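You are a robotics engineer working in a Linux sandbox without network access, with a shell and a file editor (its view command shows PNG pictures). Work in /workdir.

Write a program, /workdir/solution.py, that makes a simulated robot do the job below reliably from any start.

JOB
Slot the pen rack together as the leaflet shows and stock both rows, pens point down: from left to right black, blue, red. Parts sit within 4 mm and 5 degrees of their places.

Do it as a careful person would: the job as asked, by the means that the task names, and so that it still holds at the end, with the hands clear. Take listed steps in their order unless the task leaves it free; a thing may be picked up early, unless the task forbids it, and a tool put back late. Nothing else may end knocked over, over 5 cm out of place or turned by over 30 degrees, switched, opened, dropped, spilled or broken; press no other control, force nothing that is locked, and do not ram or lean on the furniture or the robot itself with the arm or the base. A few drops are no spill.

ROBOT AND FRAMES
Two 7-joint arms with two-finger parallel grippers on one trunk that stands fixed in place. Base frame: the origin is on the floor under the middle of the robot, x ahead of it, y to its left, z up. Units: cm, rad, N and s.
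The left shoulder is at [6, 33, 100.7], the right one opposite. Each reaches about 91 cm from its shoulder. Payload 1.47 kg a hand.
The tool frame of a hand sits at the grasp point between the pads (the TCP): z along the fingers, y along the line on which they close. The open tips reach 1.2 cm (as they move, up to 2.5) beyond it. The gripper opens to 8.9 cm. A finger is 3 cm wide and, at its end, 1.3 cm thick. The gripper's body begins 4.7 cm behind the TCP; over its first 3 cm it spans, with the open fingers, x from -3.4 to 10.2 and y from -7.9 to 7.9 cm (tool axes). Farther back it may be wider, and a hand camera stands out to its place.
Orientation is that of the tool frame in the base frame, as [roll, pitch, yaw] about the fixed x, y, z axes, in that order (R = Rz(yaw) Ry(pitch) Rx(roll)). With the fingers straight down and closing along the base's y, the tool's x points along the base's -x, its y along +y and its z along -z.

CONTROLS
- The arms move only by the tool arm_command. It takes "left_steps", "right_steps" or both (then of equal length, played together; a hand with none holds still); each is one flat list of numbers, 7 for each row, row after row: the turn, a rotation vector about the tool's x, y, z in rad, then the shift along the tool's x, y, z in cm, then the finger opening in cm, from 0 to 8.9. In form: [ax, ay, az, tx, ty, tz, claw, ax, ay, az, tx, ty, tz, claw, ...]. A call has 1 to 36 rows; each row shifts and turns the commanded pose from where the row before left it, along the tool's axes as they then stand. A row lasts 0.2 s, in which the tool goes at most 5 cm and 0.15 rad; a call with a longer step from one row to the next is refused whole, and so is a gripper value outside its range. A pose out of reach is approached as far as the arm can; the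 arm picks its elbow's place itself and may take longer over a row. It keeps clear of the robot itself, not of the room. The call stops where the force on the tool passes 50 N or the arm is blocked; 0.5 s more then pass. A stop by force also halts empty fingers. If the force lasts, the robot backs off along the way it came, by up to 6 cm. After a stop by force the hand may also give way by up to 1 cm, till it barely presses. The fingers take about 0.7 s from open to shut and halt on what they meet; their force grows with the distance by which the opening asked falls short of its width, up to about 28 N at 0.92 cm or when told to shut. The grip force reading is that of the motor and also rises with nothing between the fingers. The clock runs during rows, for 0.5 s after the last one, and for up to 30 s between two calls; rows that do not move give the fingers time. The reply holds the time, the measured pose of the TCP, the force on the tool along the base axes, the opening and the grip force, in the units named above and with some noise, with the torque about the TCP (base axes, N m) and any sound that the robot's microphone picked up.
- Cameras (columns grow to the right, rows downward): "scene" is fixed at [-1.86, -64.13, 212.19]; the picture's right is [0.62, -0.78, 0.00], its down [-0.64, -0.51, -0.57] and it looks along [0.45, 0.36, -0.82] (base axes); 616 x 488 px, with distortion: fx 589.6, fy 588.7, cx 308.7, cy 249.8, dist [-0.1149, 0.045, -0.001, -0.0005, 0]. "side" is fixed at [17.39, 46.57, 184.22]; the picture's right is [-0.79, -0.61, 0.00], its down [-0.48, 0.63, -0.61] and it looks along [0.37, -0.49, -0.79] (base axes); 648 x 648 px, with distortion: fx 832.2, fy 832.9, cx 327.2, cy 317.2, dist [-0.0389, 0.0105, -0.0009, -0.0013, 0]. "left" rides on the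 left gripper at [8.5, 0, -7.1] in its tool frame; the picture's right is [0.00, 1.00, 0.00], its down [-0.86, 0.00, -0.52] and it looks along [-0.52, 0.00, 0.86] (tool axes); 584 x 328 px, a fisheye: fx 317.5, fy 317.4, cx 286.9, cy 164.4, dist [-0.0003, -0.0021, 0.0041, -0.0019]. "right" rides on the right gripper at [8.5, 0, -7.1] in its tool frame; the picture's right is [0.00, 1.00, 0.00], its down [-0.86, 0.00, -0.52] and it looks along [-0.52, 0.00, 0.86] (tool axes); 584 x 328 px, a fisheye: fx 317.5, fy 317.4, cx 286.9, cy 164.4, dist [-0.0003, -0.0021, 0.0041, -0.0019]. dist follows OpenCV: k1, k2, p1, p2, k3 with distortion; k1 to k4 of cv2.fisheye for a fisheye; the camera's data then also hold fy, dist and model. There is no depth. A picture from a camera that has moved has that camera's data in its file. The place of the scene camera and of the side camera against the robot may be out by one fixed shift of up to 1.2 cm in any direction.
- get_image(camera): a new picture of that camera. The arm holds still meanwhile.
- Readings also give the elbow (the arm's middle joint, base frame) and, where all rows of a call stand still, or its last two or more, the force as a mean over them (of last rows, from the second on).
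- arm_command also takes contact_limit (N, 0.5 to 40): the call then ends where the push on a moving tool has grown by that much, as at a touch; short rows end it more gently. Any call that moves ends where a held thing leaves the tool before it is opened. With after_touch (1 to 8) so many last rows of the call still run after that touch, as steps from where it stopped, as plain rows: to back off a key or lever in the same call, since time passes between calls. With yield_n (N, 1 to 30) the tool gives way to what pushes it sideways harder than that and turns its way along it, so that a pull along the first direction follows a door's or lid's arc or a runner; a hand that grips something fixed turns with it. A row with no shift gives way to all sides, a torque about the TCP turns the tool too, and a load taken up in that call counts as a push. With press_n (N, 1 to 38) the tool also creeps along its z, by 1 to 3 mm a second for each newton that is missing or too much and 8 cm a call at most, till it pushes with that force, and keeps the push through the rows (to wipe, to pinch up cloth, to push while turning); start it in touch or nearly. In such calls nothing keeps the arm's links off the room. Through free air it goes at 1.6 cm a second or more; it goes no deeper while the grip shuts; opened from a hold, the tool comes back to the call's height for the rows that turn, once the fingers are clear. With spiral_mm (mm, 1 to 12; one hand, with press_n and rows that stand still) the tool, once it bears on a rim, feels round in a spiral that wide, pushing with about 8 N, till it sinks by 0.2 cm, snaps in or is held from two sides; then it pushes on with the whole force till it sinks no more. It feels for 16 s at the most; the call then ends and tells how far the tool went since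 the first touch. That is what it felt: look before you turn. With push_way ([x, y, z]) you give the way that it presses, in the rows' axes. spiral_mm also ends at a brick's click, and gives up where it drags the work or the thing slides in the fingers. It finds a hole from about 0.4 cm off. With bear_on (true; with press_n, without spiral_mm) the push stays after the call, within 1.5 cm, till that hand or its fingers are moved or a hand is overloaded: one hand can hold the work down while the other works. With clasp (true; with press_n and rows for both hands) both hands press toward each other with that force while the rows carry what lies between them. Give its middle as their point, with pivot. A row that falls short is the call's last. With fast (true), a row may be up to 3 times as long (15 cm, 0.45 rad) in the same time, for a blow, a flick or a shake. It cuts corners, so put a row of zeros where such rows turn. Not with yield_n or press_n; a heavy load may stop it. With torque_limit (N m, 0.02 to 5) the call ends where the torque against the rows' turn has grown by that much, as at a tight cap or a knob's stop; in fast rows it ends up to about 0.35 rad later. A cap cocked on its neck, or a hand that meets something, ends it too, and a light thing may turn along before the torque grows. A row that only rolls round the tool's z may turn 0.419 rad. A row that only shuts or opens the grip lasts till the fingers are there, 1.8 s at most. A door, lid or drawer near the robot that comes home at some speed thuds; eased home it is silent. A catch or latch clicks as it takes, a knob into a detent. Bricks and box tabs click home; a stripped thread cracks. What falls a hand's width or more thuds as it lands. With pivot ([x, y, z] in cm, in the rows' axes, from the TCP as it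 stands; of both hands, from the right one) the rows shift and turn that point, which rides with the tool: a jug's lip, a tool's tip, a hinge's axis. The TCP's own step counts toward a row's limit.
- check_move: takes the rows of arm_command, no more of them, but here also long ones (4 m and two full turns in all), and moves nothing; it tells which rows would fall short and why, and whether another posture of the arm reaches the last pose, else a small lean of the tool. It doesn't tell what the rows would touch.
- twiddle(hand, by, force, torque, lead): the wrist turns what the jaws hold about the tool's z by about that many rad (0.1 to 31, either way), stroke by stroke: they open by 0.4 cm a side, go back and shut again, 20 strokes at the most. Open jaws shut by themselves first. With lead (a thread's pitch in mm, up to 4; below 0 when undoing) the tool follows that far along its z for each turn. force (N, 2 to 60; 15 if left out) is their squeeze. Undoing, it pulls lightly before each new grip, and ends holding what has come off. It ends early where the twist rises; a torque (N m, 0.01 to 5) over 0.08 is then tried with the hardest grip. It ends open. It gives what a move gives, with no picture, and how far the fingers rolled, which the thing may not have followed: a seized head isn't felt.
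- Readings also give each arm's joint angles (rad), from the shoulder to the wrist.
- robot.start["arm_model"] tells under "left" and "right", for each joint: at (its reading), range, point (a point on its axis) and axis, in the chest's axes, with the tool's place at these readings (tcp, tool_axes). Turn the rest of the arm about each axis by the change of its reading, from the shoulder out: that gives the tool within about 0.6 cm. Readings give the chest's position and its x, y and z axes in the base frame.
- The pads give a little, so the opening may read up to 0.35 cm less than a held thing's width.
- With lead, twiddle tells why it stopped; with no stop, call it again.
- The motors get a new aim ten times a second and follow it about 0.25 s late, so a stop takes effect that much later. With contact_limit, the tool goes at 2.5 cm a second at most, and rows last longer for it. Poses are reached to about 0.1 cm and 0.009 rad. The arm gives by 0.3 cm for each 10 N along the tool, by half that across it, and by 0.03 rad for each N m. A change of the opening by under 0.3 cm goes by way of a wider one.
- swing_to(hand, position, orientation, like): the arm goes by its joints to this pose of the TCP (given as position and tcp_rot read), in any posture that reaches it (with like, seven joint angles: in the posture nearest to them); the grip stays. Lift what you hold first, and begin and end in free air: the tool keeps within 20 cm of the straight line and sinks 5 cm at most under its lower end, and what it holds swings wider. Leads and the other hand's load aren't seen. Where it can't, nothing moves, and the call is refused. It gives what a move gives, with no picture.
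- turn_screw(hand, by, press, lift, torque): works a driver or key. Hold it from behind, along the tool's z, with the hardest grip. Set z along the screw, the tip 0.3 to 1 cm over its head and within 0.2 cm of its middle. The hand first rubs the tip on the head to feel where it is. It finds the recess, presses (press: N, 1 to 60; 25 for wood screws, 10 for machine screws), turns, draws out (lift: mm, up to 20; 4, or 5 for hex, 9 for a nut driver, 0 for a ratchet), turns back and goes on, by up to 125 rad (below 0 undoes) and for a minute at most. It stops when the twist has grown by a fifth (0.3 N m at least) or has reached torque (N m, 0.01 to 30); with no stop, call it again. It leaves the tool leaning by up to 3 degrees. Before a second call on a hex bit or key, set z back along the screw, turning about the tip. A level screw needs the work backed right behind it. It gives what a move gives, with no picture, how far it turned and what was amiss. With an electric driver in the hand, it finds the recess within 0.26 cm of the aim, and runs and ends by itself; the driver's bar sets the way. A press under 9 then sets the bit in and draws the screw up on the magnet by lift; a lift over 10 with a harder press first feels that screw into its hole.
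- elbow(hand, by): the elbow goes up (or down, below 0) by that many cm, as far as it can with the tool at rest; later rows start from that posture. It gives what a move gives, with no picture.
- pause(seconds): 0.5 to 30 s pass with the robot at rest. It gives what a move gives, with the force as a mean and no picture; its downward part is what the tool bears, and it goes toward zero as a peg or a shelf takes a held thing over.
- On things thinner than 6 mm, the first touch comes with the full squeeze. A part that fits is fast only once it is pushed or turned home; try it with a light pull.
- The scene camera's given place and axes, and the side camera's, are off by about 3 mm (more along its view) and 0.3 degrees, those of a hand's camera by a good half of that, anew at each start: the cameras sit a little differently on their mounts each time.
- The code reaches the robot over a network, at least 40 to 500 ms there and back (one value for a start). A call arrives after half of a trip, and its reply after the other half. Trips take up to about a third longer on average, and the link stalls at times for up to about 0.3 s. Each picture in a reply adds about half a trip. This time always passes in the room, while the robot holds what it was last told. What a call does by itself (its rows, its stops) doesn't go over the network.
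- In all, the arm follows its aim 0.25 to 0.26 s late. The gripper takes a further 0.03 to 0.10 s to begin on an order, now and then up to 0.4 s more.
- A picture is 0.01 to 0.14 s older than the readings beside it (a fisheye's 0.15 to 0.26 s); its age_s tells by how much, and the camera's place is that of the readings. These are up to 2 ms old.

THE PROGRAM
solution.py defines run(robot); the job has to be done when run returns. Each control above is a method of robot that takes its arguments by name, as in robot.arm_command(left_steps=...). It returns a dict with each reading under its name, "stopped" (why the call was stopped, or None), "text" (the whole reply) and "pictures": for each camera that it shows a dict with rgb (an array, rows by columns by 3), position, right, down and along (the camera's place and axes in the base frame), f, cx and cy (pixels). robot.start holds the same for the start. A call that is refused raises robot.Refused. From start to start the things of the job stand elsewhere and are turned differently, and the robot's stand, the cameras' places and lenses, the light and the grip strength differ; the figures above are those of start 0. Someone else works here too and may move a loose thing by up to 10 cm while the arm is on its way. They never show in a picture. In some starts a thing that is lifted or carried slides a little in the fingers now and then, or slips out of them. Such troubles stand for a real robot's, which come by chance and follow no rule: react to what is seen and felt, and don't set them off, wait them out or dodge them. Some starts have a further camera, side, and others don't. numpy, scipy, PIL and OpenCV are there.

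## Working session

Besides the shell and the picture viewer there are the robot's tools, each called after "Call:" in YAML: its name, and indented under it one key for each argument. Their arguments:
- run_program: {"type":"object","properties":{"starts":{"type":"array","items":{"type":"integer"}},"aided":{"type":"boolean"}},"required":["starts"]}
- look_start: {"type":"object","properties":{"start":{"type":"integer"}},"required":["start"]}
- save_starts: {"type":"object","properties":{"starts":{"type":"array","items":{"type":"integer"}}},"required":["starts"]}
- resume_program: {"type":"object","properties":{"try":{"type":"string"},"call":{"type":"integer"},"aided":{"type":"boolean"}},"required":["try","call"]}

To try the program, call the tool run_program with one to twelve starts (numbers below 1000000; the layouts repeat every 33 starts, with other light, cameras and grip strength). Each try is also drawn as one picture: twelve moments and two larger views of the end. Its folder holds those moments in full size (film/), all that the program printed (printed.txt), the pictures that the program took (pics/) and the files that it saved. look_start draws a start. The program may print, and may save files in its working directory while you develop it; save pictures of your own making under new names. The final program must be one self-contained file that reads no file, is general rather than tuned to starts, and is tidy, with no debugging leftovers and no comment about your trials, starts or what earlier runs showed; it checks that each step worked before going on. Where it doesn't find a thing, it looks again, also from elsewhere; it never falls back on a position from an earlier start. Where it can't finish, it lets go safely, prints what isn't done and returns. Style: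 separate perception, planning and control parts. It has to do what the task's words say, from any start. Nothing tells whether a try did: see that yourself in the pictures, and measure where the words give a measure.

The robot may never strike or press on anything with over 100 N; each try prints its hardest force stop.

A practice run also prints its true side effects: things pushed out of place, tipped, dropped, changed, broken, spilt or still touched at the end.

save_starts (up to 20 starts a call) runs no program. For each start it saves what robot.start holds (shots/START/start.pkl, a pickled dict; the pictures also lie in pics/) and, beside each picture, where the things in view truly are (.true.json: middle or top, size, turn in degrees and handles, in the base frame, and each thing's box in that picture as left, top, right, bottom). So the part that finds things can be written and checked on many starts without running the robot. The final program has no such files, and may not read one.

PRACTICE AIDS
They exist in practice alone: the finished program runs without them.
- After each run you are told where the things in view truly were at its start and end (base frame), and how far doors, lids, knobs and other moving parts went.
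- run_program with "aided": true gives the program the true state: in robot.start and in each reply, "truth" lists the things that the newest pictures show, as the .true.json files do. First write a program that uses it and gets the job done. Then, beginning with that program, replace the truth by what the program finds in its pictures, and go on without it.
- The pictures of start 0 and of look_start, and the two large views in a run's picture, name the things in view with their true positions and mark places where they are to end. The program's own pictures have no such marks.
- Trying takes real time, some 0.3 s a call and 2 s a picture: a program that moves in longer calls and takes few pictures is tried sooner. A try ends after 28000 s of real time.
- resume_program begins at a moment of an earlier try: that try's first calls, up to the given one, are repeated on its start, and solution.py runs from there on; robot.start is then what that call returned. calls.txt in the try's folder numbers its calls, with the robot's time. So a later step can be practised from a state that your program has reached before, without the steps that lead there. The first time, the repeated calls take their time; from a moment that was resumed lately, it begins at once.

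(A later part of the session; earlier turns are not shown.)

```bash
cd /workdir && cat src/36_strays.py src/38_scene.py
```

```text
# ======================================================================
# Perception: finding a part that has fallen, in whatever attitude
# ======================================================================

SEARCH_HEIGHT = 20.0
ASTRAY = np.array([0.3, 0.3, 0.3, 0.04, 0.04, 0.04])
SHOWS = {HEADER: ["white", "blue"], HOLDER: ["black"], PEN_BLOCK: ["black"]}      # the other things show only white


def table_map(views, others):
    """Which cells of the plan grid lie on the table top."""
    green = cv2.morphologyEx((plan_maps(views, "table", TABLE_Z, others)[1] > 0.5).astype(np.uint8), cv2.MORPH_OPEN, np.ones((5, 5)))
    return cv2.fillConvexPoly(0 * green, cv2.convexHull(cv2.findNonZero(green)), 1) > 0 if green.any() else green > 0


def cells_of(points):
    return np.rint((points - [WORK_AREA[0][0], WORK_AREA[1][0], TABLE_Z + CELL / 2]) / CELL).astype(int)


def look_up(array, points):
    """Values of a plan map or of a volume at points; outside it, those of its border."""
    return np.take(array, np.ravel_multi_index(np.moveaxis(cells_of(points), -1, 0)[:array.ndim], array.shape, mode="clip"))


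def widen(mask, pixels):
    return cv2.dilate(mask.astype(np.float32), cv2.getStructuringElement(cv2.MORPH_ELLIPSE, (2 * pixels + 1,) * 2))


def marks_of(shape, colour):
    """Points of a part by what shows there: a colour or an edge."""
    if shape is PEN:
        return {colour: np.outer(np.r_[1.9:4.9:0.4, 8.2:12.9:0.4], Z), "white": np.outer([0.9, 5.5, 6.0, 6.5, 7.0, 7.4, 13.6], Z)}
    inner = apply(shape.boxes.frames[0], RANDOM.uniform(-13, 13, (6000, 3)) * (shape.boxes.halves[0] > SHEET))
    inner = inner[shape.boxes.holds(inner) & (np.linalg.norm(inner[:, None] - shape.points, axis=2).min(1) > 0.5)]
    if shape is PLATE:
        inner = inner[(abs(inner[:, 0]) > HOLE / 2) | (abs(inner[:, 1:2] - COLUMN_Y).min(1) > HOLE / 2)]
    return {"white": inner[:50], "edge": RANDOM.permutation(shape.points)[:70]}


def news_in(view, things, table, kinds):
    """How far off the known things are in each pixel, and for each kind of mark an image that is
    1 where it shows unexplained, near 0 where it may belong to something else and -1 where it does not show."""
    eye, rays = view.pose[:3, 3], view.camera.rays() @ view.pose[:3, :3].T
    depth = (TABLE_Z - eye[2]) / np.minimum(rays[..., 2], -1e-3)
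    strange = ~look_up(table, eye + depth[..., None] * rays)
    explained = {kind: strange.copy() for kind in kinds}
    for thing in [None] + things:
        distance = (view.blocked if thing is None else thing.boxes.grown(0.1)).distances(eye, rays)
        for kind in kinds:
            own = thing is None or thing.shape is LEAFLET or kind in (thing.colour, *SHOWS.get(thing.shape, ["white"]))
            explained[kind][distance < depth] = own
        depth = np.minimum(depth, distance)
    images = {}
    for kind in kinds:
        if kind == "edge":
            edges = cv2.Canny(np.clip(view.image, 0, 255).astype(np.uint8), 25, 50) * (widen(tinted(view.image, "white"), 2) > 0.5)
            edges[widen(explained[kind], 3) > 0] = 0
            for thing in things:
                outline = Outline(view, thing.shape, thing.frame, Boxes.joined(other.boxes for other in things if other is not thing))
                for pixel, along in zip(outline.pixels, 4 * outline.tangent):
                    cv2.line(edges, np.rint(pixel - along).astype(int), np.rint(pixel + along).astype(int), 0, 4)
            pixels_off = np.minimum(cv2.distanceTransform((edges == 0).astype(np.uint8), cv2.DIST_L2, 3), 20.0)
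            images[kind] = np.exp(-0.5 * (pixels_off / 3.0) ** 2)
        else:
            images[kind] = widen(tinted(view.image, kind), 1) * (2 - 0.85 * widen(explained[kind], 2)) - 1
    return depth, images


def clue_volumes(views, things, table, kinds):
    """For each kind of mark and each cell over the table, how much the views speak for such a mark there."""
    grid = np.stack([plan_grid(TABLE_Z + height) for height in np.arange(CELL / 2, SEARCH_HEIGHT, CELL)], 2).astype(np.float32)
    totals, count = {kind: np.zeros(grid.shape[:3], np.float32) for kind in kinds}, 1.0
    for view in views:
        depth, images = news_in(view, things, table, kinds)
        pixels = np.rint(view.project(grid)).astype(int)
        index = np.ravel_multi_index((pixels[..., 1], pixels[..., 0]), depth.shape, mode="clip")
        seen = ((pixels >= 0) & (pixels < view.camera.size)).all(-1)
        seen &= np.linalg.norm(grid - view.pose[:3, 3], axis=-1) < np.take(depth, index) + 0.2
        count = count + seen
        for kind in kinds:
            totals[kind] += seen * np.take(images[kind], index)
    return grid, {kind: np.pad((total / count)[1:-1, 1:-1, :-1], ((1, 1), (1, 1), (0, 1)), constant_values=-1)
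                  for kind, total in totals.items()}


def likely_poses(marks, grid, volumes, count):
    """Poses at which a part's marks meet the clues: many random ones are shaken and thinned out in turn."""
    middle, weights = np.vstack(list(marks.values())).mean(0), sum(np.maximum(volume - 0.25, 0) ** 3 for volume in volumes.values())
    if not weights.any():
        return []
    soft = {kind: gaussian_filter(maximum_filter(volume, 2), 1.0) for kind, volume in volumes.items()}

    def scores(rotations, places, clues):
        points = {kind: (own - middle) @ rotations.as_matrix().transpose(0, 2, 1) + places[:, None] for kind, own in marks.items()}
        return sum(np.where(at[..., 2] > TABLE_Z - 0.3, look_up(clues[kind], at), -1).mean(1) for kind, at in points.items())

    size, anchors = 30000, np.vstack(list(marks.values()))
    rotations = Rotation.from_quat(RANDOM.normal(size=(size, 4)))
    places = (grid.reshape(-1, 3)[RANDOM.choice(weights.size, size, p=weights.ravel() / weights.sum(dtype=float))]
              - rotations.apply(RANDOM.choice(anchors, size) - middle))
    for keep, stride, clues in ((4000, 1.5, soft), (1500, 1.0, soft), (600, 0.6, soft), (250, 0.4, volumes), (100, 0.2, volumes)):
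        merit = scores(rotations, places, clues)
        best = np.argsort(-merit)[:keep]
        rotations, places, merit = rotations[best], places[best], merit[best]
        for _ in range(12 + 6000 // keep):
            steps = stride * RANDOM.normal(size=(keep, 6)) * (RANDOM.random((keep, 6)) < 0.5)
            turned, shifted = rotations * Rotation.from_rotvec(steps[:, 3:] / 6), places + rotations.apply(steps[:, :3])
            trial = scores(turned, shifted, clues)
            better = trial > merit
            rotations = Rotation.from_quat(np.where(better[:, None], turned.as_quat(), rotations.as_quat()))
            places[better], merit[better] = shifted[better], trial[better]
    poses = []
    for index in np.argsort(-merit):
        frame = pose(rotations[index].as_matrix(), places[index]) @ shift(*-middle)
        if all(np.linalg.norm(apply(frame, anchors) - apply(other, anchors), axis=1).max() > 1.2 for other in poses):
            poses.append(frame)
    return poses[:count]


def pen_agreement(pen, colour, views, others):
    """How many more points along a pen show its colour where they should, and only there, than don't."""
    heights, total = np.r_[0.2:1.3:0.15, 2.0:4.8:0.6, 5.6:7.5:0.6, 8.3:11.4:0.6, 11.6:12.8:0.15], 0
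    points, coloured = apply(pen, np.outer(heights, Z)), (heights > 7.8) | (abs(heights - 3.3) < 1.7)
    for view in views:
        seen = view.sees(points, others) & (np.linalg.norm(np.cross(unit(view.pose[:3, 3] - points), pen[:3, 2]), axis=1) > 0.4)
        total += np.where(tinted(view.colours(view.project(points)[None])[0], colour) == coloured, 1, -1)[seen].sum()
    return total


def find_stray(shape, colour, views, things, table, hints):
    """The best fit of a part anywhere over the table, among the things that are known; the hints are poses to try as well."""
    marks, others = marks_of(shape, colour), Boxes.joined(thing.boxes for thing in things)
    guesses = likely_poses(marks, *clue_volumes(views, things, table, list(marks)), 8)
    if shape is PEN:                         # it looks much the same when turned about its white band
        guesses = guesses[:4] + [guess @ shift(0, 0, 12.87) @ spin(X, 180) for guess in guesses[:4]]
    if shape is PLATE:
        guesses += [fit.frame for fit in find_plates(views, others)[:2]]
    fits = [Fit(shape, guess, views, 2 * ASTRAY, others, guess @ shift(*shape.middle), reaches=(8, 4, 2.5, 2)) for guess in guesses + hints]
    if shape is not PEN:
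        return best_of(fits)
    fits = [fit for fit in fits if pen_colour(fit.frame, views, others) == colour]
    return max(fits, key=lambda fit: fit.evidence + pen_agreement(fit.frame, colour, views, others), default=None)


def facing_up(part, views, others):
    """The pose of a found part, with the header's print in front, a plate's z axis up and a pen's x axis up."""
    frame = part.frame
    if part.shape is HEADER and print_faces_front(frame, views, others) < 0:
        return frame @ spin(Z, 180)
    if part.shape is PLATE and frame[2, 2] < 0:
        return frame @ spin(Y, 180)
    return frame @ spin(Z, heading(frame[2, :2])) if part.shape is PEN else frame


# ======================================================================
# Perception: what stands where
# ======================================================================

NAMES = {BASE: "base", HOLDER: "panel holder", PEN_BLOCK: "pen block", LEAFLET: "leaflet",
         SIDE: "side panel", PLATE: "hole plate", HEADER: "header", PEN: "pen"}


def furniture(x=64.0, y=-6.0):
    """The table under a work place, and the room to either side in front of it, where shop furniture may stand."""
    return Boxes.spanning((x - 20, x + 70, y - 90, y + 110, TABLE_Z - 10, TABLE_Z - 0.5),
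                          (-10, x - 13, y + 52, y + 120, 0, 101), (-10, x - 20, y - 120, y - 75, 0, 101))


class Thing:
    """A part or a stand: its pose, the stand that carries it and its place there, its seat, and the grasp that holds it.

    A part that is astray may lie or lean in any attitude.
    """

    def __init__(self, shape, frame, carrier=None, place=None, colour=None, astray=False):
        self.shape, self.frame, self.carrier, self.place, self.colour, self.astray = shape, frame, carrier, place, colour, astray
        self.name, self.seat, self.grasp = NAMES[shape], None, None

    @property
    def kind(self):
        return self.shape, self.colour

    @property
    def boxes(self):
        return self.shape.boxes.placed(self.frame)

    @property
    def middle(self):
        return apply(self.frame, self.shape.middle)

    @property
    def on_table(self):
        """Whether the thing stands or lies level by itself."""
        return self.carrier is None and self.grasp is None and not self.astray

    @property
    def expected(self):
        """The pose that the thing should have by what holds it."""
        if self.on_table:
            return upright(self.frame, self.frame[2, 3] if self.shape is PLATE else TABLE_Z)
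        return self.frame if self.carrier is None else self.carrier.frame @ self.place

    @property
    def doubt(self):
        """How far the thing may be from where it is expected, and in which axes."""
        if self.grasp is not None:
            return IN_HAND[self.shape] if self.grasp.regular else LOOSELY_HELD, self.frame @ self.grasp.tool @ self.grasp.pinch
        if self.astray:
            return ASTRAY, self.frame @ shift(*self.shape.middle)
        return UNMOVED if self.carrier is None else (STORED if self.seat is None else SEATED)[self.shape], self.expected

    def lodge(self, stand, place, seat=None):
        self.carrier, self.place, self.seat, self.astray = stand, place, seat, False
        self.frame = aligned(self.shape, self.frame, self.expected)

    def dislodge(self):
        self.carrier, self.place, self.seat, self.astray = None, None, None, True


class Scene:
    """Everything on the table as last seen, and the parts that have gone from where they were."""

    def __init__(self):
        self.things, self.gone, self.stands, self.furniture = [], [], {}, furniture()
        self.views = []                      # the latest pictures of the whole work place
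        self.inland = None                   # plan map of the distance from the table's edge

    @property
    def base(self):
        return self.stands[BASE]

    def add(self, *arguments):
        self.things.append(Thing(*arguments))
        return self.things[-1]

    def strike_off(self, parts):
        self.things, self.gone = [thing for thing in self.things if thing not in parts], self.gone + parts

    def boxes(self, *without):
        return Boxes.joined(thing.boxes for thing in self.things if thing not in without)

    def obstacles(self, *without):
        """What an arm must keep clear of. A pen that leans in the rack gives way as far as upright."""
        return Boxes.joined([self.furniture] + [thing.shape.boxes.placed(thing.expected if thing.seat and thing.shape is PEN else thing.frame)
                                                for thing in self.things if thing not in without])

    def risk_at(self, points):
        """How bad it would be to drop a thing from these points."""
        return 4 + np.maximum(points[:, 2] - TABLE_Z, 0) + 2 * np.maximum(12 - look_up(self.inland, points), 0)

    def loose(self, shape=None, colour=None):
        """The parts of a kind, or of all kinds, that are not in the rack."""
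        return [thing for thing in self.things if thing.seat is None and (thing.kind == (shape, colour) if shape else thing.shape in SPINS)]

    def missing(self, shape, colour=None):
        """How many parts of a kind are not accounted for."""
        return sum(seat.kind == (shape, colour) for seat in SEATS) - sum(thing.kind == (shape, colour) for thing in self.things)

    def carried_by(self, stand):
        return [thing for thing in self.things if thing.carrier is stand]

    def group(self, stand):
        return Group([(thing.shape, inverse(stand.frame) @ thing.frame) for thing in [stand] + self.carried_by(stand)])

    def home(self, seat):
        return self.base.frame @ seat.frame

    def part_in(self, seat):
        return next((thing for thing in self.things if thing.seat is seat), None)

    def open_seats(self):
        """The empty seats of the first step that is not done."""
        empty = ([seat for seat in step if self.part_in(seat) is None] for step in STEPS)
        return next((seats for seats in empty if seats), [])

    def bears(self, part):
        """Whether another part in the rack rests on this one."""
        return any(part.seat in other.seat.guides for other in self.carried_by(self.base))

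    def mouths(self, seat):
        """Where the openings for a part's ends now are."""
        points = apply(moved(seat.frame, seat.entry * Z), seat.ends)
        return np.array([apply(self.part_in(guide).frame @ inverse(guide.frame) if guide else self.base.frame, point)
                         for guide, point in zip(seat.guides, points)])

    def vacancies(self, shape, colour):
        """Free places for a kind of part, each as a stand, the place in it, and the seat if it is one."""
        places = [(self.base, seat.frame, seat) for seat in SEATS if seat.kind == (shape, colour)]
        places += [(self.stands[PEN_BLOCK], hole, None) for hole in BLOCK_HOLES if shape is PEN]
        places += [(self.stands[HOLDER], slot @ spin(Z, yaw), None) for slot in HOLDER_SLOTS for yaw in SLOT_TURNS.get(shape, ())]
        return [(stand, place, seat) for stand, place, seat in places
                if all(gap_between(place, part.place)[0] > 1.0 for part in self.carried_by(stand))]

    def bare_places(self):
        """Poses at which a plate could lie on the bare table."""
        bare, grid = plan_maps(self.views, "table", TABLE_Z, self.boxes())[1] > 0.3, plan_grid(TABLE_Z + SHEET / 2)
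        points = np.array(list(itertools.product(np.arange(-4, 4.1, 1.0), np.arange(-11, 11.1, 1.0), [0])))
        places = np.array([shift(*at) @ spin(Z, yaw) for at in grid[::5, ::5].reshape(-1, 3) for yaw in range(-80, 81, 20)])
        cells = cells_of(points @ places[:, :3, :3].transpose(0, 2, 1) + places[:, None, :3, 3])[..., :2]
        inside = ((cells >= 0) & (cells < bare.shape)).all((1, 2))
        places = places[inside][bare[cells[inside, :, 0], cells[inside, :, 1]].all(1)]
        return places[self.boxes().gaps(places, PLATE.boxes.halves[0]) > 2.0]

    # -------------------------------------------------- finding things

    def survey(self, views):
        """Bring the stands up to date from pictures from above; if no part is held, strike off the loose ones that don't show."""
        held = any(thing.grasp for thing in self.things)
        self.strike_off([thing for thing in self.things if thing.astray and not held])
        for shape, room in ((BASE, Boxes()), (HOLDER, HOLDER_ROOM), (PEN_BLOCK, BLOCK_ROOM)):
            if shape not in self.stands:
                self.find_stand(shape, room, views)
            elif self.measure(self.stands[shape], views) is False:
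                self.follow_stand(self.stands[shape], views)
        if not held:
            self.strike_off([part for part in self.loose() if self.measure(part, views) is False])
            self.map_table(views)

    def find_stand(self, shape, room, views):
        fit = find_stand(shape, shape, room, views, self.boxes())
        if fit is not None and not self.stands:           # the first find also shows how the cameras sit
            fit = Fit(shape, fit.frame, views, STANDING, reaches=(4, 2.5, 2), free=list({view.camera: 0 for view in views}))
        note('stand', NAMES[shape], fit and (rpy(fit.frame), fit.hits, fit.counts, round(fit.support, 2)))
        if fit is None or fit.support < SEEN:
            raise Trouble(f"the {NAMES[shape]} is not to be seen")
        if not self.stands:
            self.furniture = furniture(*fit.frame[:2, 3])
        self.stands[shape] = self.add(shape, fit.frame)

    def follow_stand(self, stand, views):
        """Find a stand that seems to have been moved. It may only be covered, so it stays if it shows nowhere else."""
        fit = find_stand(stand.shape, self.group(stand), Boxes(), views, self.boxes(stand, *self.carried_by(stand)))
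        note('follow', stand.name, fit and (rpy(fit.frame), fit.hits, fit.counts, round(fit.support, 2)))
        if fit is not None and fit.support > SEEN:
            self.relocate(stand, fit.frame)

    def map_table(self, views):
        """Find the leaflet, and the table top in front of it."""
        leaflet = next((thing for thing in self.things if thing.shape is LEAFLET), None)
        frame = find_leaflet(views, self.boxes(leaflet))
        if frame is None and leaflet is None:
            raise Trouble("the leaflet is not to be seen")
        leaflet = leaflet or self.add(LEAFLET, frame)
        leaflet.frame = leaflet.frame if frame is None else frame
        covered = Boxes.spanning((-0.5, 60, -23, 23, -1, 1)).placed(leaflet.frame).holds(plan_grid(TABLE_Z).reshape(-1, 3))
        table = table_map(views, self.boxes())
        self.views, self.inland = views, CELL * distance_transform_edt(table) * ~covered.reshape(table.shape)

    def find_plates(self, views):
        for fit in find_plates(views, self.boxes()) if self.missing(PLATE) else ():
            note('plate', rpy(fit.frame), fit.hits, fit.counts, round(fit.support, 2))
            if fit.support > CLEARLY_SEEN and self.missing(PLATE):
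                self.add(PLATE, fit.frame)

    def take_stock(self, stand, views):
        """Find anew what stands in the panel holder or in the pen block."""
        self.things = [thing for thing in self.things if thing.carrier is not stand]
        (self.find_panels if stand.shape is HOLDER else self.find_pens)(stand, views)

    def find_panels(self, holder, views):
        for shape, place, fit in sorted(find_panels(holder.frame, views, self.boxes()), key=lambda entry: -entry[2].evidence):
            note('slot', NAMES[shape], rpy(fit.frame), fit.hits, fit.counts, round(fit.support, 2))
            if fit.support > SEEN and self.missing(shape):
                facing = spin(Z, 180 * (shape is HEADER and print_faces_front(fit.frame, views, self.boxes()) < 0))
                self.add(shape, fit.frame @ facing, holder, place @ facing)

    def find_pens(self, block, views):
        pens = [self.add(PEN, block.frame @ hole, block, hole) for hole in BLOCK_HOLES]
        for pen in pens:
            fit = search_fit(PEN, pen.frame, views, STORED[PEN], self.boxes(pen), enough=0.5)
            pen.frame, pen.colour = fit.frame, pen_colour(fit.frame, views, self.boxes(pen))
            note('pen', pen.colour, rpy(fit.frame), fit.hits, fit.counts, round(fit.support, 2))
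            if pen.colour is None and fit.support < SEEN:
                self.things.remove(pen)

    def seek(self, shape, colour, views, suspects):
        """The likeliest pose of a missing part, as a stray that is not entered yet, and its support."""
        hints = [stand.frame @ place for stand, place, _ in self.vacancies(shape, colour)] + [part.frame for part in suspects]
        fit = find_stray(shape, colour, views, self.things, self.inland > 0, hints)
        note('seek', NAMES[shape], colour, len(views), fit and (rpy(fit.frame), fit.hits.sum(), fit.counts.sum(), round(fit.support, 2)))
        return (None, 0.0) if fit is None else (Thing(shape, fit.frame, colour=colour, astray=True), fit.support)

    def enter(self, part, views):
        """Add a part that has been found; it is astray unless it sits in a stand or is a plate that lies level."""
        part.frame = facing_up(part, views, self.boxes())
        for stand, place, seat in self.vacancies(*part.kind):
            if sits(part.shape, part.frame, stand.frame @ place):
                part.lodge(stand, place, seat)
        for level in (upright(part.frame, TABLE_Z + height + SHEET / 2) for height in (0.0, REST_HEIGHT) if part.shape is PLATE):
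            if (gap_between(part.frame, level) < (0.15, 1.2)).all():
                part.frame, part.astray = level, False
        self.things.append(part)
        note('FOUND', part.name, part.colour, rpy(part.frame), 'astray', part.astray, part.carrier and part.carrier.name, part.seat and part.seat.name)

    # -------------------------------------------------- measuring known things

    def relocate(self, thing, frame):
        """Give a thing a new pose; what it carries goes along."""
        change = frame @ inverse(thing.frame)
        for other in [thing] + self.carried_by(thing):
            other.frame = squared(change @ other.frame)

    def measure(self, thing, views, slack=0.0):
        """Bring the pose of a thing up to date; returns whether it shows there, or None if the views cannot tell."""
        fit = self.fit_standing(thing, views) if thing.on_table else self.fit_part(thing, views, slack)
        note('measure', thing.name, rpy(fit.frame), 'd', tw(inverse(thing.frame) @ fit.frame), fit.hits.sum(), fit.counts.sum(), round(fit.support, 2))
        if fit.support >= (CLEARLY_SEEN if thing.on_table and thing.shape is PLATE else SEEN):
            self.relocate(thing, fit.frame)
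            return True
        telling = fit.counts.sum() > (20 if thing.shape is PEN else 50) and (thing.seat is None or fit.support < HARDLY_SEEN)
        return False if telling else None

    def confirm(self, thing, views, needed=True):
        """Measure a thing; if it is not there, that is trouble."""
        if self.measure(thing, views) not in (True, needed or None):
            raise Trouble(f"the {thing.name} is not where it was")

    def confirm_loose(self, part, views):
        """Make sure of a part that is to be taken, and of the stand that it is in."""
        if part.carrier is not None:
            self.confirm(part.carrier, views, needed=False)
        self.confirm(part, views)
        colour = part.colour and pen_colour(part.frame, views, self.boxes(part))
        if colour not in (part.colour, None):
            part.colour = colour
            raise Trouble(f"the pen is {colour} after all")

    def measure_rack(self, views):
        """The base, and then the parts in it whose lean may have changed; returns False if the base does not show."""
        if self.measure(self.base, views) is False:
            return False
        for part in filter(None, map(self.part_in, STEPS[1] + STEPS[0])):
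            self.measure(part, views)
        return True

    def is_home(self, part, views):
        """Whether a part sits in its seat, for all that the views tell."""
        home = self.measure(part, views, UNSEATED) is not False and sits(part.shape, part.frame, self.home(part.seat))
        note('HOME', part.seat.name, home, *misfit(part.shape, part.frame, self.home(part.seat)))
        return home

    def fit_standing(self, thing, views):
        """A thing on the table is first sought together with what it carries."""
        group, others = self.group(thing), self.boxes(thing, *self.carried_by(thing))
        whole = Fit(group, thing.expected, views, UNMOVED, others)
        if whole.support < (0.8 if thing.shape is PLATE else 0.6):
            wider = search_fit(group, thing.expected, views, STANDING, others)
            whole = wider if wider.evidence > whole.evidence + 12 + 0.04 * whole.counts.sum() else whole
        if len(group.members) > 1:
            carried = Group(group.members[1:]).boxes.placed(whole.frame)
            alone = Fit(thing.shape, upright(whole.frame), views, UNMOVED / 2, Boxes.joined([others, carried]), reaches=(3, 2))
            whole.frame = alone.frame if alone.support > 0.6 and alone.counts.sum() > 60 else whole.frame
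        return whole

    def fit_part(self, part, views, slack):
        """A part in a hand, in a stand or astray; side panels under a plate lean as far as the plate is off to one side."""
        guess, (spread, axes), plates = part.expected, part.doubt, [self.part_in(seat) for seat in STEPS[1] if self.part_in(seat)]
        if part.shape is SIDE and part.seat and plates:
            _, aside, height = (inverse(self.base.frame) @ plates[-1].frame)[:3, 3]
            guess, spread = guess @ spin(X, math.degrees(-aside / (height - GROOVE_FLOOR))), spread * LINKED
        first = np.clip(as_twist(inverse(axes) @ part.frame @ inverse(guess) @ axes), -2 * spread, 2 * spread)
        others, enough = self.boxes(part), 0.55 if part.shape is PEN else 0.75
        fit = search_fit(part.shape, guess, views, spread + slack, others, axes, enough, first)
        return fit if part.grasp is None or fit.support > enough else fit_slid(fit, part.shape, guess, views, spread, others, axes)
```

```bash
cd /workdir && cat src/40_body.py src/45_plan.py; cat src/47_order.py
```

```text
# ======================================================================
# Planning: the robot's own body
# ======================================================================

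UPPER_ARM, FOREARM, FOREARM_KINK = 29.77, 35.12, math.radians(12.75)
WRIST_BACK, WRIST_ASIDE = 24.7, 7.6          # from the TCP back along the tool, then aside to the wrist
CAMERA = pose(Rotation.from_matrix([[0, -0.8563, -0.5165], [1, 0, 0], [0, -0.5165, 0.8563]]).as_matrix(), (8.5, 0, -7.1))
WIDE_OPEN, FINGER = 8.9, 1.21                # widest opening, thickness of a fingertip


def fingertip(gap):
    """How far the tips reach beyond the TCP at an opening."""
    return float(np.interp(gap, [0, 2, 4.5, 6.5, WIDE_OPEN], [2.44, 2.5, 2.34, 1.98, 1.24]))


def finger_boxes(gap):
    """Both fingers: tip, shank and knuckle."""
    tip, face = fingertip(gap), gap / 2
    knuckle = np.interp(gap, [0.5, 2.4, 6.0, WIDE_OPEN], [-1.1, -1.4, -2.2, -3.4])
    steps = ((FINGER, tip - 1.0, tip), (1.6, knuckle, tip - 1.0), (min(4.1, 8.0 - face), -11.0, knuckle))
    return Boxes.spanning(*[(-1.5, 1.5, side * face, side * (face + thickness), back, front)
                            for thickness, back, front in steps for side in (1, -1)])


PALM = Boxes.spanning((-3.7, 3.7, -5.2, 5.2, -15, -4.7),         # housing
                      (3.7, 11.1, -1.4, 1.4, -16, -6.3),         # camera on its stalk
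                      (-6.6, -3.7, -2.0, 2.0, -14.5, -7.7),      # motor
                      (-4.4, 4.4, -4.4, 4.4, -30, -15))          # last link


class Posture:
    """How an arm stands for each of a stack of tool poses, with its elbow turned toward a direction."""

    def __init__(self, shoulder, poses, toward=Z):
        axis = poses[:, :3, 2]
        corner = poses[:, :3, 3] - WRIST_BACK * axis
        forearm = unit(corner - shoulder)
        for _ in range(7):
            aside = unit(forearm - dot(forearm, axis) * axis)
            wrist = corner - WRIST_ASIDE * aside
            span = np.linalg.norm(wrist - shoulder, axis=1, keepdims=True)
            out = (wrist - shoulder) / span
            up = unit(toward - dot(out, toward) * out)
            drop = np.arccos(np.clip((FOREARM ** 2 + span ** 2 - UPPER_ARM ** 2) / (2 * FOREARM * span), -1, 1))
            cosine, sine = np.cos(drop + FOREARM_KINK), np.sin(drop + FOREARM_KINK)
            forearm, above = cosine * out - sine * up, sine * out + cosine * up
        bend = unit(axis - dot(axis, forearm) * forearm)
        elbow = wrist - FOREARM * (np.cos(drop) * out - np.sin(drop) * up)
        self.spare = UPPER_ARM + FOREARM - span[:, 0]
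        self.twist = np.arctan2(dot(np.cross(-above, bend), forearm), dot(-above, bend))[:, 0]
        self.flex = np.arccos(np.clip(dot(forearm, axis), -1, 1))[:, 0]
        self.roll = np.arctan2(dot(aside, poses[:, :3, 1]), dot(aside, poses[:, :3, 0]))[:, 0]
        self.frames = np.stack([frames_from(aside, axis, (corner + wrist) / 2), frames_from(above, forearm, wrist - 16 * forearm),
                                frames_from(np.cross(out, up), unit(elbow - shoulder), (shoulder + 2 * elbow) / 3)], 1)
        self.halves = np.array([(8.0, 6.0, 4.8), (5.5, 6.0, 20.0), (6.5, 6.5, 15.0)])
        radius = dot(elbow - shoulder, up)       # the arm may swing its elbow outward of where it is expected
        self.swung = frames_from(up, out, elbow - 0.3 * radius * up + (0.7 * radius + 6) * np.sign(shoulder[1]) * np.cross(up, out))

    @property
    def ease(self):
        """Up to 0.6 for a posture that is neither stretched nor twisted."""
        return (0.2 * np.minimum(self.spare, 3) - 0.3 * np.maximum(1.3 - self.spare, 0) - 0.1 * abs(self.roll)
                - np.maximum(0.7 - self.flex, 0))

    def feasible(self, spare=0.6):
        """Within reach, and with the wrist's joints well inside their ranges."""
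        return ((self.spare > spare) & (self.spare < 40) & (self.flex > 0.3) & (self.flex < 2.6)
                & (abs(self.twist) < 2.0) & (abs(self.roll) < 2.75))


class Body:
    """One arm with its hand and whatever the hand carries, as boxes."""

    def __init__(self, shoulder, gap, load=None, margin=0.0):
        self.shoulder = shoulder
        self.hand = Boxes.joined([finger_boxes(gap).grown(margin), PALM.grown(0.3)] + ([] if load is None else [load]))

    def boxes(self, tool, elbow):
        posture = Posture(self.shoulder, tool[None], elbow - self.shoulder)
        return Boxes.joined([self.hand.placed(tool), Boxes(posture.frames[0], posture.halves)])

    def rooms(self, poses, obstacles):
        """The room around each of the body's boxes at each pose, and the postures."""
        posture = Posture(self.shoulder, poses)
        frames = np.concatenate([poses[:, None] @ self.hand.frames, posture.frames, posture.swung[:, None]], 1)
        return obstacles.gaps(frames, np.vstack([self.hand.halves, posture.halves + 0.7, (10, 7, 8)])), posture

    def assess(self, poses, obstacles, spare=0.6):
        """The room around the body at each pose, -inf where the arm cannot go, and the postures."""
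        poses = np.reshape(poses, (-1, 4, 4))
        posture, room = Posture(self.shoulder, poses), np.full(len(poses), -np.inf)
        fine = posture.feasible(spare)
        room[fine] = self.rooms(poses[fine], obstacles)[0].min(1)
        return room, posture


# ======================================================================
# Planning: routes and viewpoints
# ======================================================================

SLIDE = 1.8                                  # how far a carried thing may slide down in the fingers unnoticed


def landmarks(body, start, goal):
    """The ends of a way, and tool poses through which it might lead."""
    nodes = [start, goal]
    for end in (start, goal):
        inward = unit((body.shoulder - end[:3, 3]) * [1, 1, 0])
        for up, back in itertools.product((3, 7, 12, 18), (0, 4, 10)):
            nodes.append(moved(end, up * Z + back * inward))
        for way, far in itertools.product((-end[:3, 2], inward, np.sign(body.shoulder[1]) * Y), (5, 12)):
            nodes.append(moved(end, far * way))
        for height, back, swivel in itertools.product((97, 106), (0, 8), (-110, -55, 0, 55, 110)):
            place = end[:3, 3] + back * inward
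            lean = spin(np.cross(Z, inward), 15)
            nodes.append(shift(place[0], place[1], height) @ lean @ hand_pose((0, 0, 0), heading(-inward) + swivel))
    for share, height in itertools.product((0.3, 0.5, 0.7), (95, 100, 106)):
        for end in (start, goal, line(start, goal, 1e3, 90)[1]):
            nodes.append(moved(end, np.append((start * (1 - share) + goal * share)[:2, 3], height) - end[:3, 3]))
    return np.array(nodes)


class Router:
    """Finds the corner poses of a way from a start to a goal."""

    def __init__(self, body, start, goal, obstacles):
        self.body, self.ends, self.obstacles = body, np.array([start, goal]), obstacles
        self.end_rooms, posture = body.rooms(self.ends, obstacles)
        self.cramped = not posture.feasible(0.1)[0]

    def room_on(self, a, b):
        """The least room on a straight leg; near the ends of the way, each box may be as tight as it is there."""
        poses = line(a, b, 1.0, 4.0)
        rooms, posture = self.body.rooms(poses, self.obstacles)
        away = np.linalg.norm(poses[:, :3, 3] - self.ends[:, None, :3, 3], axis=2)
        if not (posture.feasible(0.1) | (self.cramped & (away[0] < 3))).all():
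            return -np.inf
        allowed = (self.end_rooms[:, None] - 0.1 + 0.2 * np.maximum(away - 3, 0)[..., None]).min(0)
        return rooms[rooms < allowed].min(initial=np.inf)

    def search(self, margins, area=None):
        """A short way with the first margin of room that can be had, and that margin. The area is a set of points to stay among."""
        nodes = landmarks(self.body, *self.ends)
        if area is not None:
            spots = np.vstack([area, self.ends[:, :3, 3]])[:, :2]
            nodes = nodes[((nodes[:, :2, 3] > spots.min(0) - 4.1) & (nodes[:, :2, 3] < spots.max(0) + 4.1)).all(1)]
        rooms, posture = self.body.assess(nodes, self.obstacles, 0.1)
        angles = angles_between(nodes, nodes)
        lengths = np.hypot(np.linalg.norm(nodes[:, None, :3, 3] - nodes[:, :3, 3], axis=2), 0.3 * angles) + 6
        direct = (angles < 150) & (abs(posture.roll - posture.roll[:, None]) < 2.6)      # not round the wrist's end stop
        room_on = functools.cache(lambda a, b: self.room_on(nodes[a], nodes[b]))
        for margin in margins if rooms[1] > -0.7 else ():
            usable = (rooms >= min(margin, max(0.0, rooms[:2].min()))) | (np.arange(len(nodes)) < 2)
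            costs = np.where(usable & usable[:, None] & direct, lengths, 0)
            for _ in range(1200):
                before, path = dijkstra(costs, indices=0, return_predecessors=True)[1], [1]
                while before[path[0]] >= 0:
                    path.insert(0, before[path[0]])
                if path[0] != 0:
                    break
                blocked = next((leg for leg in sorted(map(sorted, zip(path, path[1:]))) if room_on(*leg) < margin), None)
                if blocked is None:
                    return list(nodes[path[1:]]), margin
                costs[blocked, blocked[::-1]] = 0
        raise Blocked("there is no free way for the arm")

    def improve(self, corners, margin, risk):
        """Shift corners at random, keeping each change that leaves the way free and lowers the risk summed along it."""
        def price(*poses):
            legs = [(np.linspace(a[:3, 3], b[:3, 3], 5), gap_between(a, b)) for a, b in zip(poses, poses[1:])]
            return sum(risk(points).mean() * math.hypot(distance, 0.3 * angle) for points, (distance, angle) in legs)

        path = [self.ends[0]] + corners
        for spread in np.linspace(4.0, 0.8, 240) if len(path) > 2 else ():
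            index = RANDOM.integers(1, len(path) - 1)
            before, old, after = path[index - 1:index + 2]
            between = line(before, after, 1e3, 15)
            new = pose(RANDOM.choice([old, RANDOM.choice(between)])[:3, :3], old[:3, 3] + spread * RANDOM.normal(size=3))
            if price(before, new, after) < price(before, old, after) and self.room_on(before, new) >= margin <= self.room_on(new, after):
                path[index] = new
        return path[1:]


def view_information(view, thing, others, with_mount):
    """What a picture from a view tells about the thing's pose, and about the camera's mount."""
    outline = Outline(view, thing.shape, thing.frame, others, stride=3)
    world, _, slopes = outline.linearise(thing.frame)
    rows = np.hstack([twist_slopes(world, slopes, thing.doubt[1])] + [-twist_slopes(world, slopes, view.pose)] * with_mount)
    return 3 * rows.T @ (rows * outline.weight[:, None])


def plan_viewpoints(body, camera, tool, targets, views, obstacles, with_mount, lowest):
    """Tool poses, best first, from which a hand's camera adds most to what the views tell about the targets.

    The targets map each thing to the boxes that may hide it.
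    """
    centre, size = np.mean([thing.boxes.frames[:, :3, 3].mean(0) for thing in targets], 0), 6000
    outward = unit(RANDOM.normal(size=(size, 3)))
    outward[:, 2] = 0.25 + abs(outward[:, 2])
    eyes = centre + unit(outward) * (15 + np.minimum(RANDOM.exponential(10, (size, 1)), 35))
    along = unit(unit(centre - eyes) + 0.13 * RANDOM.normal(size=(size, 3)))
    tools = frames_from(unit(np.cross(along, RANDOM.normal(size=(size, 3)))), along, eyes) @ inverse(CAMERA)
    posture = Posture(body.shoulder, tools)
    easy = posture.feasible(2.0) & (abs(posture.roll) < 2.3) & (abs(posture.twist) < 1.5)
    tools = tools[easy & (tools[:, 2, 2] < -0.3) & (tools[:, 2, 3] > lowest)][:1200]
    tools = tools[body.assess(tools, obstacles)[0] > 2.0][:130]
    doubts = np.array([gap_between(tool, option) @ np.array([0.01, 0.004]) for option in tools])
    for thing, others in targets.items():
        known = np.diag(np.concatenate([thing.doubt[0]] + [MOUNT_SPREAD] * with_mount) ** -2.0)
        known = known + sum(view_information(view, thing, others, with_mount) for view in views)
        floor = np.diag(np.tile(np.repeat([0.012, 0.0008], 3), 1 + with_mount) ** 2)      # no picture does better
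        for index, option in enumerate(tools):
            gain = view_information(View(camera, option @ CAMERA, body.hand.placed(option)), thing, others, with_mount)
            doubts[index] += np.linalg.slogdet(np.linalg.inv(known + gain) + floor)[1] * (1 + (thing.grasp is not None))
    return tools[np.argsort(doubts)]


# ======================================================================
# Planning: what to take next
# ======================================================================

HANDY = 0.4                                  # the least rating of a transfer that can be relied on


class Planner:
    """Decides which part is taken next, by which hand, and where it goes."""

    def __init__(self, scene, hands):
        self.scene, self.hands = scene, hands

    def best_transfer(self, parts, goals, drop, extra=Boxes(), without=()):
        return max((plan_transfer(hand, part, goals, drop, Boxes.joined([extra, self.scene.obstacles(part, *without)]))
                    for part in parts for hand in self.hands), key=lambda transfer: transfer.rating)

    def any_transfer(self, parts, goals, drop):
        """The best transfer, or where that is poor a better way for the hands to get hold of one of the parts."""
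        best = self.best_transfer(parts, goals, drop)
        rescues = [plan_rescue(hand, part, self.scene.obstacles(part)) for part in parts for hand in self.hands
                   if best.rating < (0 if part.astray else -1)]
        return max([best] + rescues, key=lambda transfer: transfer.rating)

    def standing_sides(self):
        return Boxes.joined(SIDE.boxes.placed(self.scene.home(seat)) for seat in STEPS[0])

    def handy_places(self, plate, least=-np.inf):
        """Places on the bare table from which a plate can go to either seat once the side panels stand, and their costs."""
        places, grasps = self.scene.bare_places(), GRASPS[PLATE]
        later, ratings = Boxes.joined([self.standing_sides(), self.scene.obstacles(plate)]), np.full(len(places), -np.inf)
        for hand in self.hands if len(places) else ():
            placing = np.min([rate_strokes(hand, grasps, with_spins(PLATE, [self.scene.home(seat)]), seat.hover, later).max(1)
                              for seat in STEPS[1]], 0) / 2 - [grasp.cost for grasp in grasps]
            easy = np.argsort(-placing)[:12:3]
            taking = rate_strokes(hand, [grasps[index] for index in easy], with_spins(PLATE, places), RISE[PLATE], later)
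            ratings = np.maximum(ratings, (taking / 2 + placing[easy, None]).reshape(len(easy), -1, 2).max((0, 2)))
        costs = sum(np.linalg.norm(places[:, :3, 3] - thing.middle, axis=1) for thing in (self.scene.base, plate)) / 70 - ratings
        bar = max(least, min(HANDY + 0.15, ratings.max(initial=-np.inf) - 0.1))
        best = [index for index in np.argsort(costs) if ratings[index] > bar][:250]
        return places[best], costs[best]

    def destination(self, part, seat):
        """The goals for a part that is meant for a seat or else for the table, their costs, and the height to come down from."""
        if seat is not None:
            return [self.scene.home(seat)], [0.0], seat.hover
        places, costs = self.handy_places(part)
        if not len(places):
            raise Trouble(f"there is no room on the table for the {part.name}")
        return places, costs, RISE[PLATE]

    def plate_to_stage(self):
        """A transfer to a handier place for a plate that lies astray or that the side panels would put out of reach, or None."""
        for plate in sorted(self.scene.loose(PLATE), key=lambda plate: (not plate.astray, -plate.frame[0, 3])):
            rating = -np.inf if plate.astray else min(
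                self.best_transfer([plate], [self.scene.home(seat)], seat.hover, self.standing_sides(), self.scene.loose(SIDE)).rating
                for seat in STEPS[1])
            note('later', rpy(plate.frame), round(rating, 2))
            places = self.handy_places(plate, max(rating, HANDY) + 0.15 if rating > -np.inf else rating)[0] if rating < HANDY else ()
            if len(places):
                transfer = (self.any_transfer if plate.astray else self.best_transfer)([plate], places, RISE[PLATE])
                if transfer.rating > rating:
                    return transfer
        return None

    def next_transfer(self):
        """The transfer to make and the seat that it is for: plates that must make way, then strays, then for the hardest seat."""
        seats, options = self.scene.open_seats(), []
        staging = self.plate_to_stage() if seats == STEPS[0] else None
        if staging is not None:
            return staging, None
        for seat in seats:
            parts = self.scene.loose(*seat.kind)
            transfers = [self.any_transfer(some, [self.scene.home(seat)], seat.hover)
                         for some in ([part for part in parts if part.astray is astray] for astray in (True, False)) if some]
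            transfers = [transfer for transfer in transfers if transfer.rating > -np.inf]
            if transfers:
                options.append(((not transfers[0].part.astray, transfers[-1].rating), transfers[0], seat))
        if not options:
            raise Trouble(f"no part for the {seats[0].name} is to be seen within reach")
        return min(options, key=lambda option: option[0])[1:]
```

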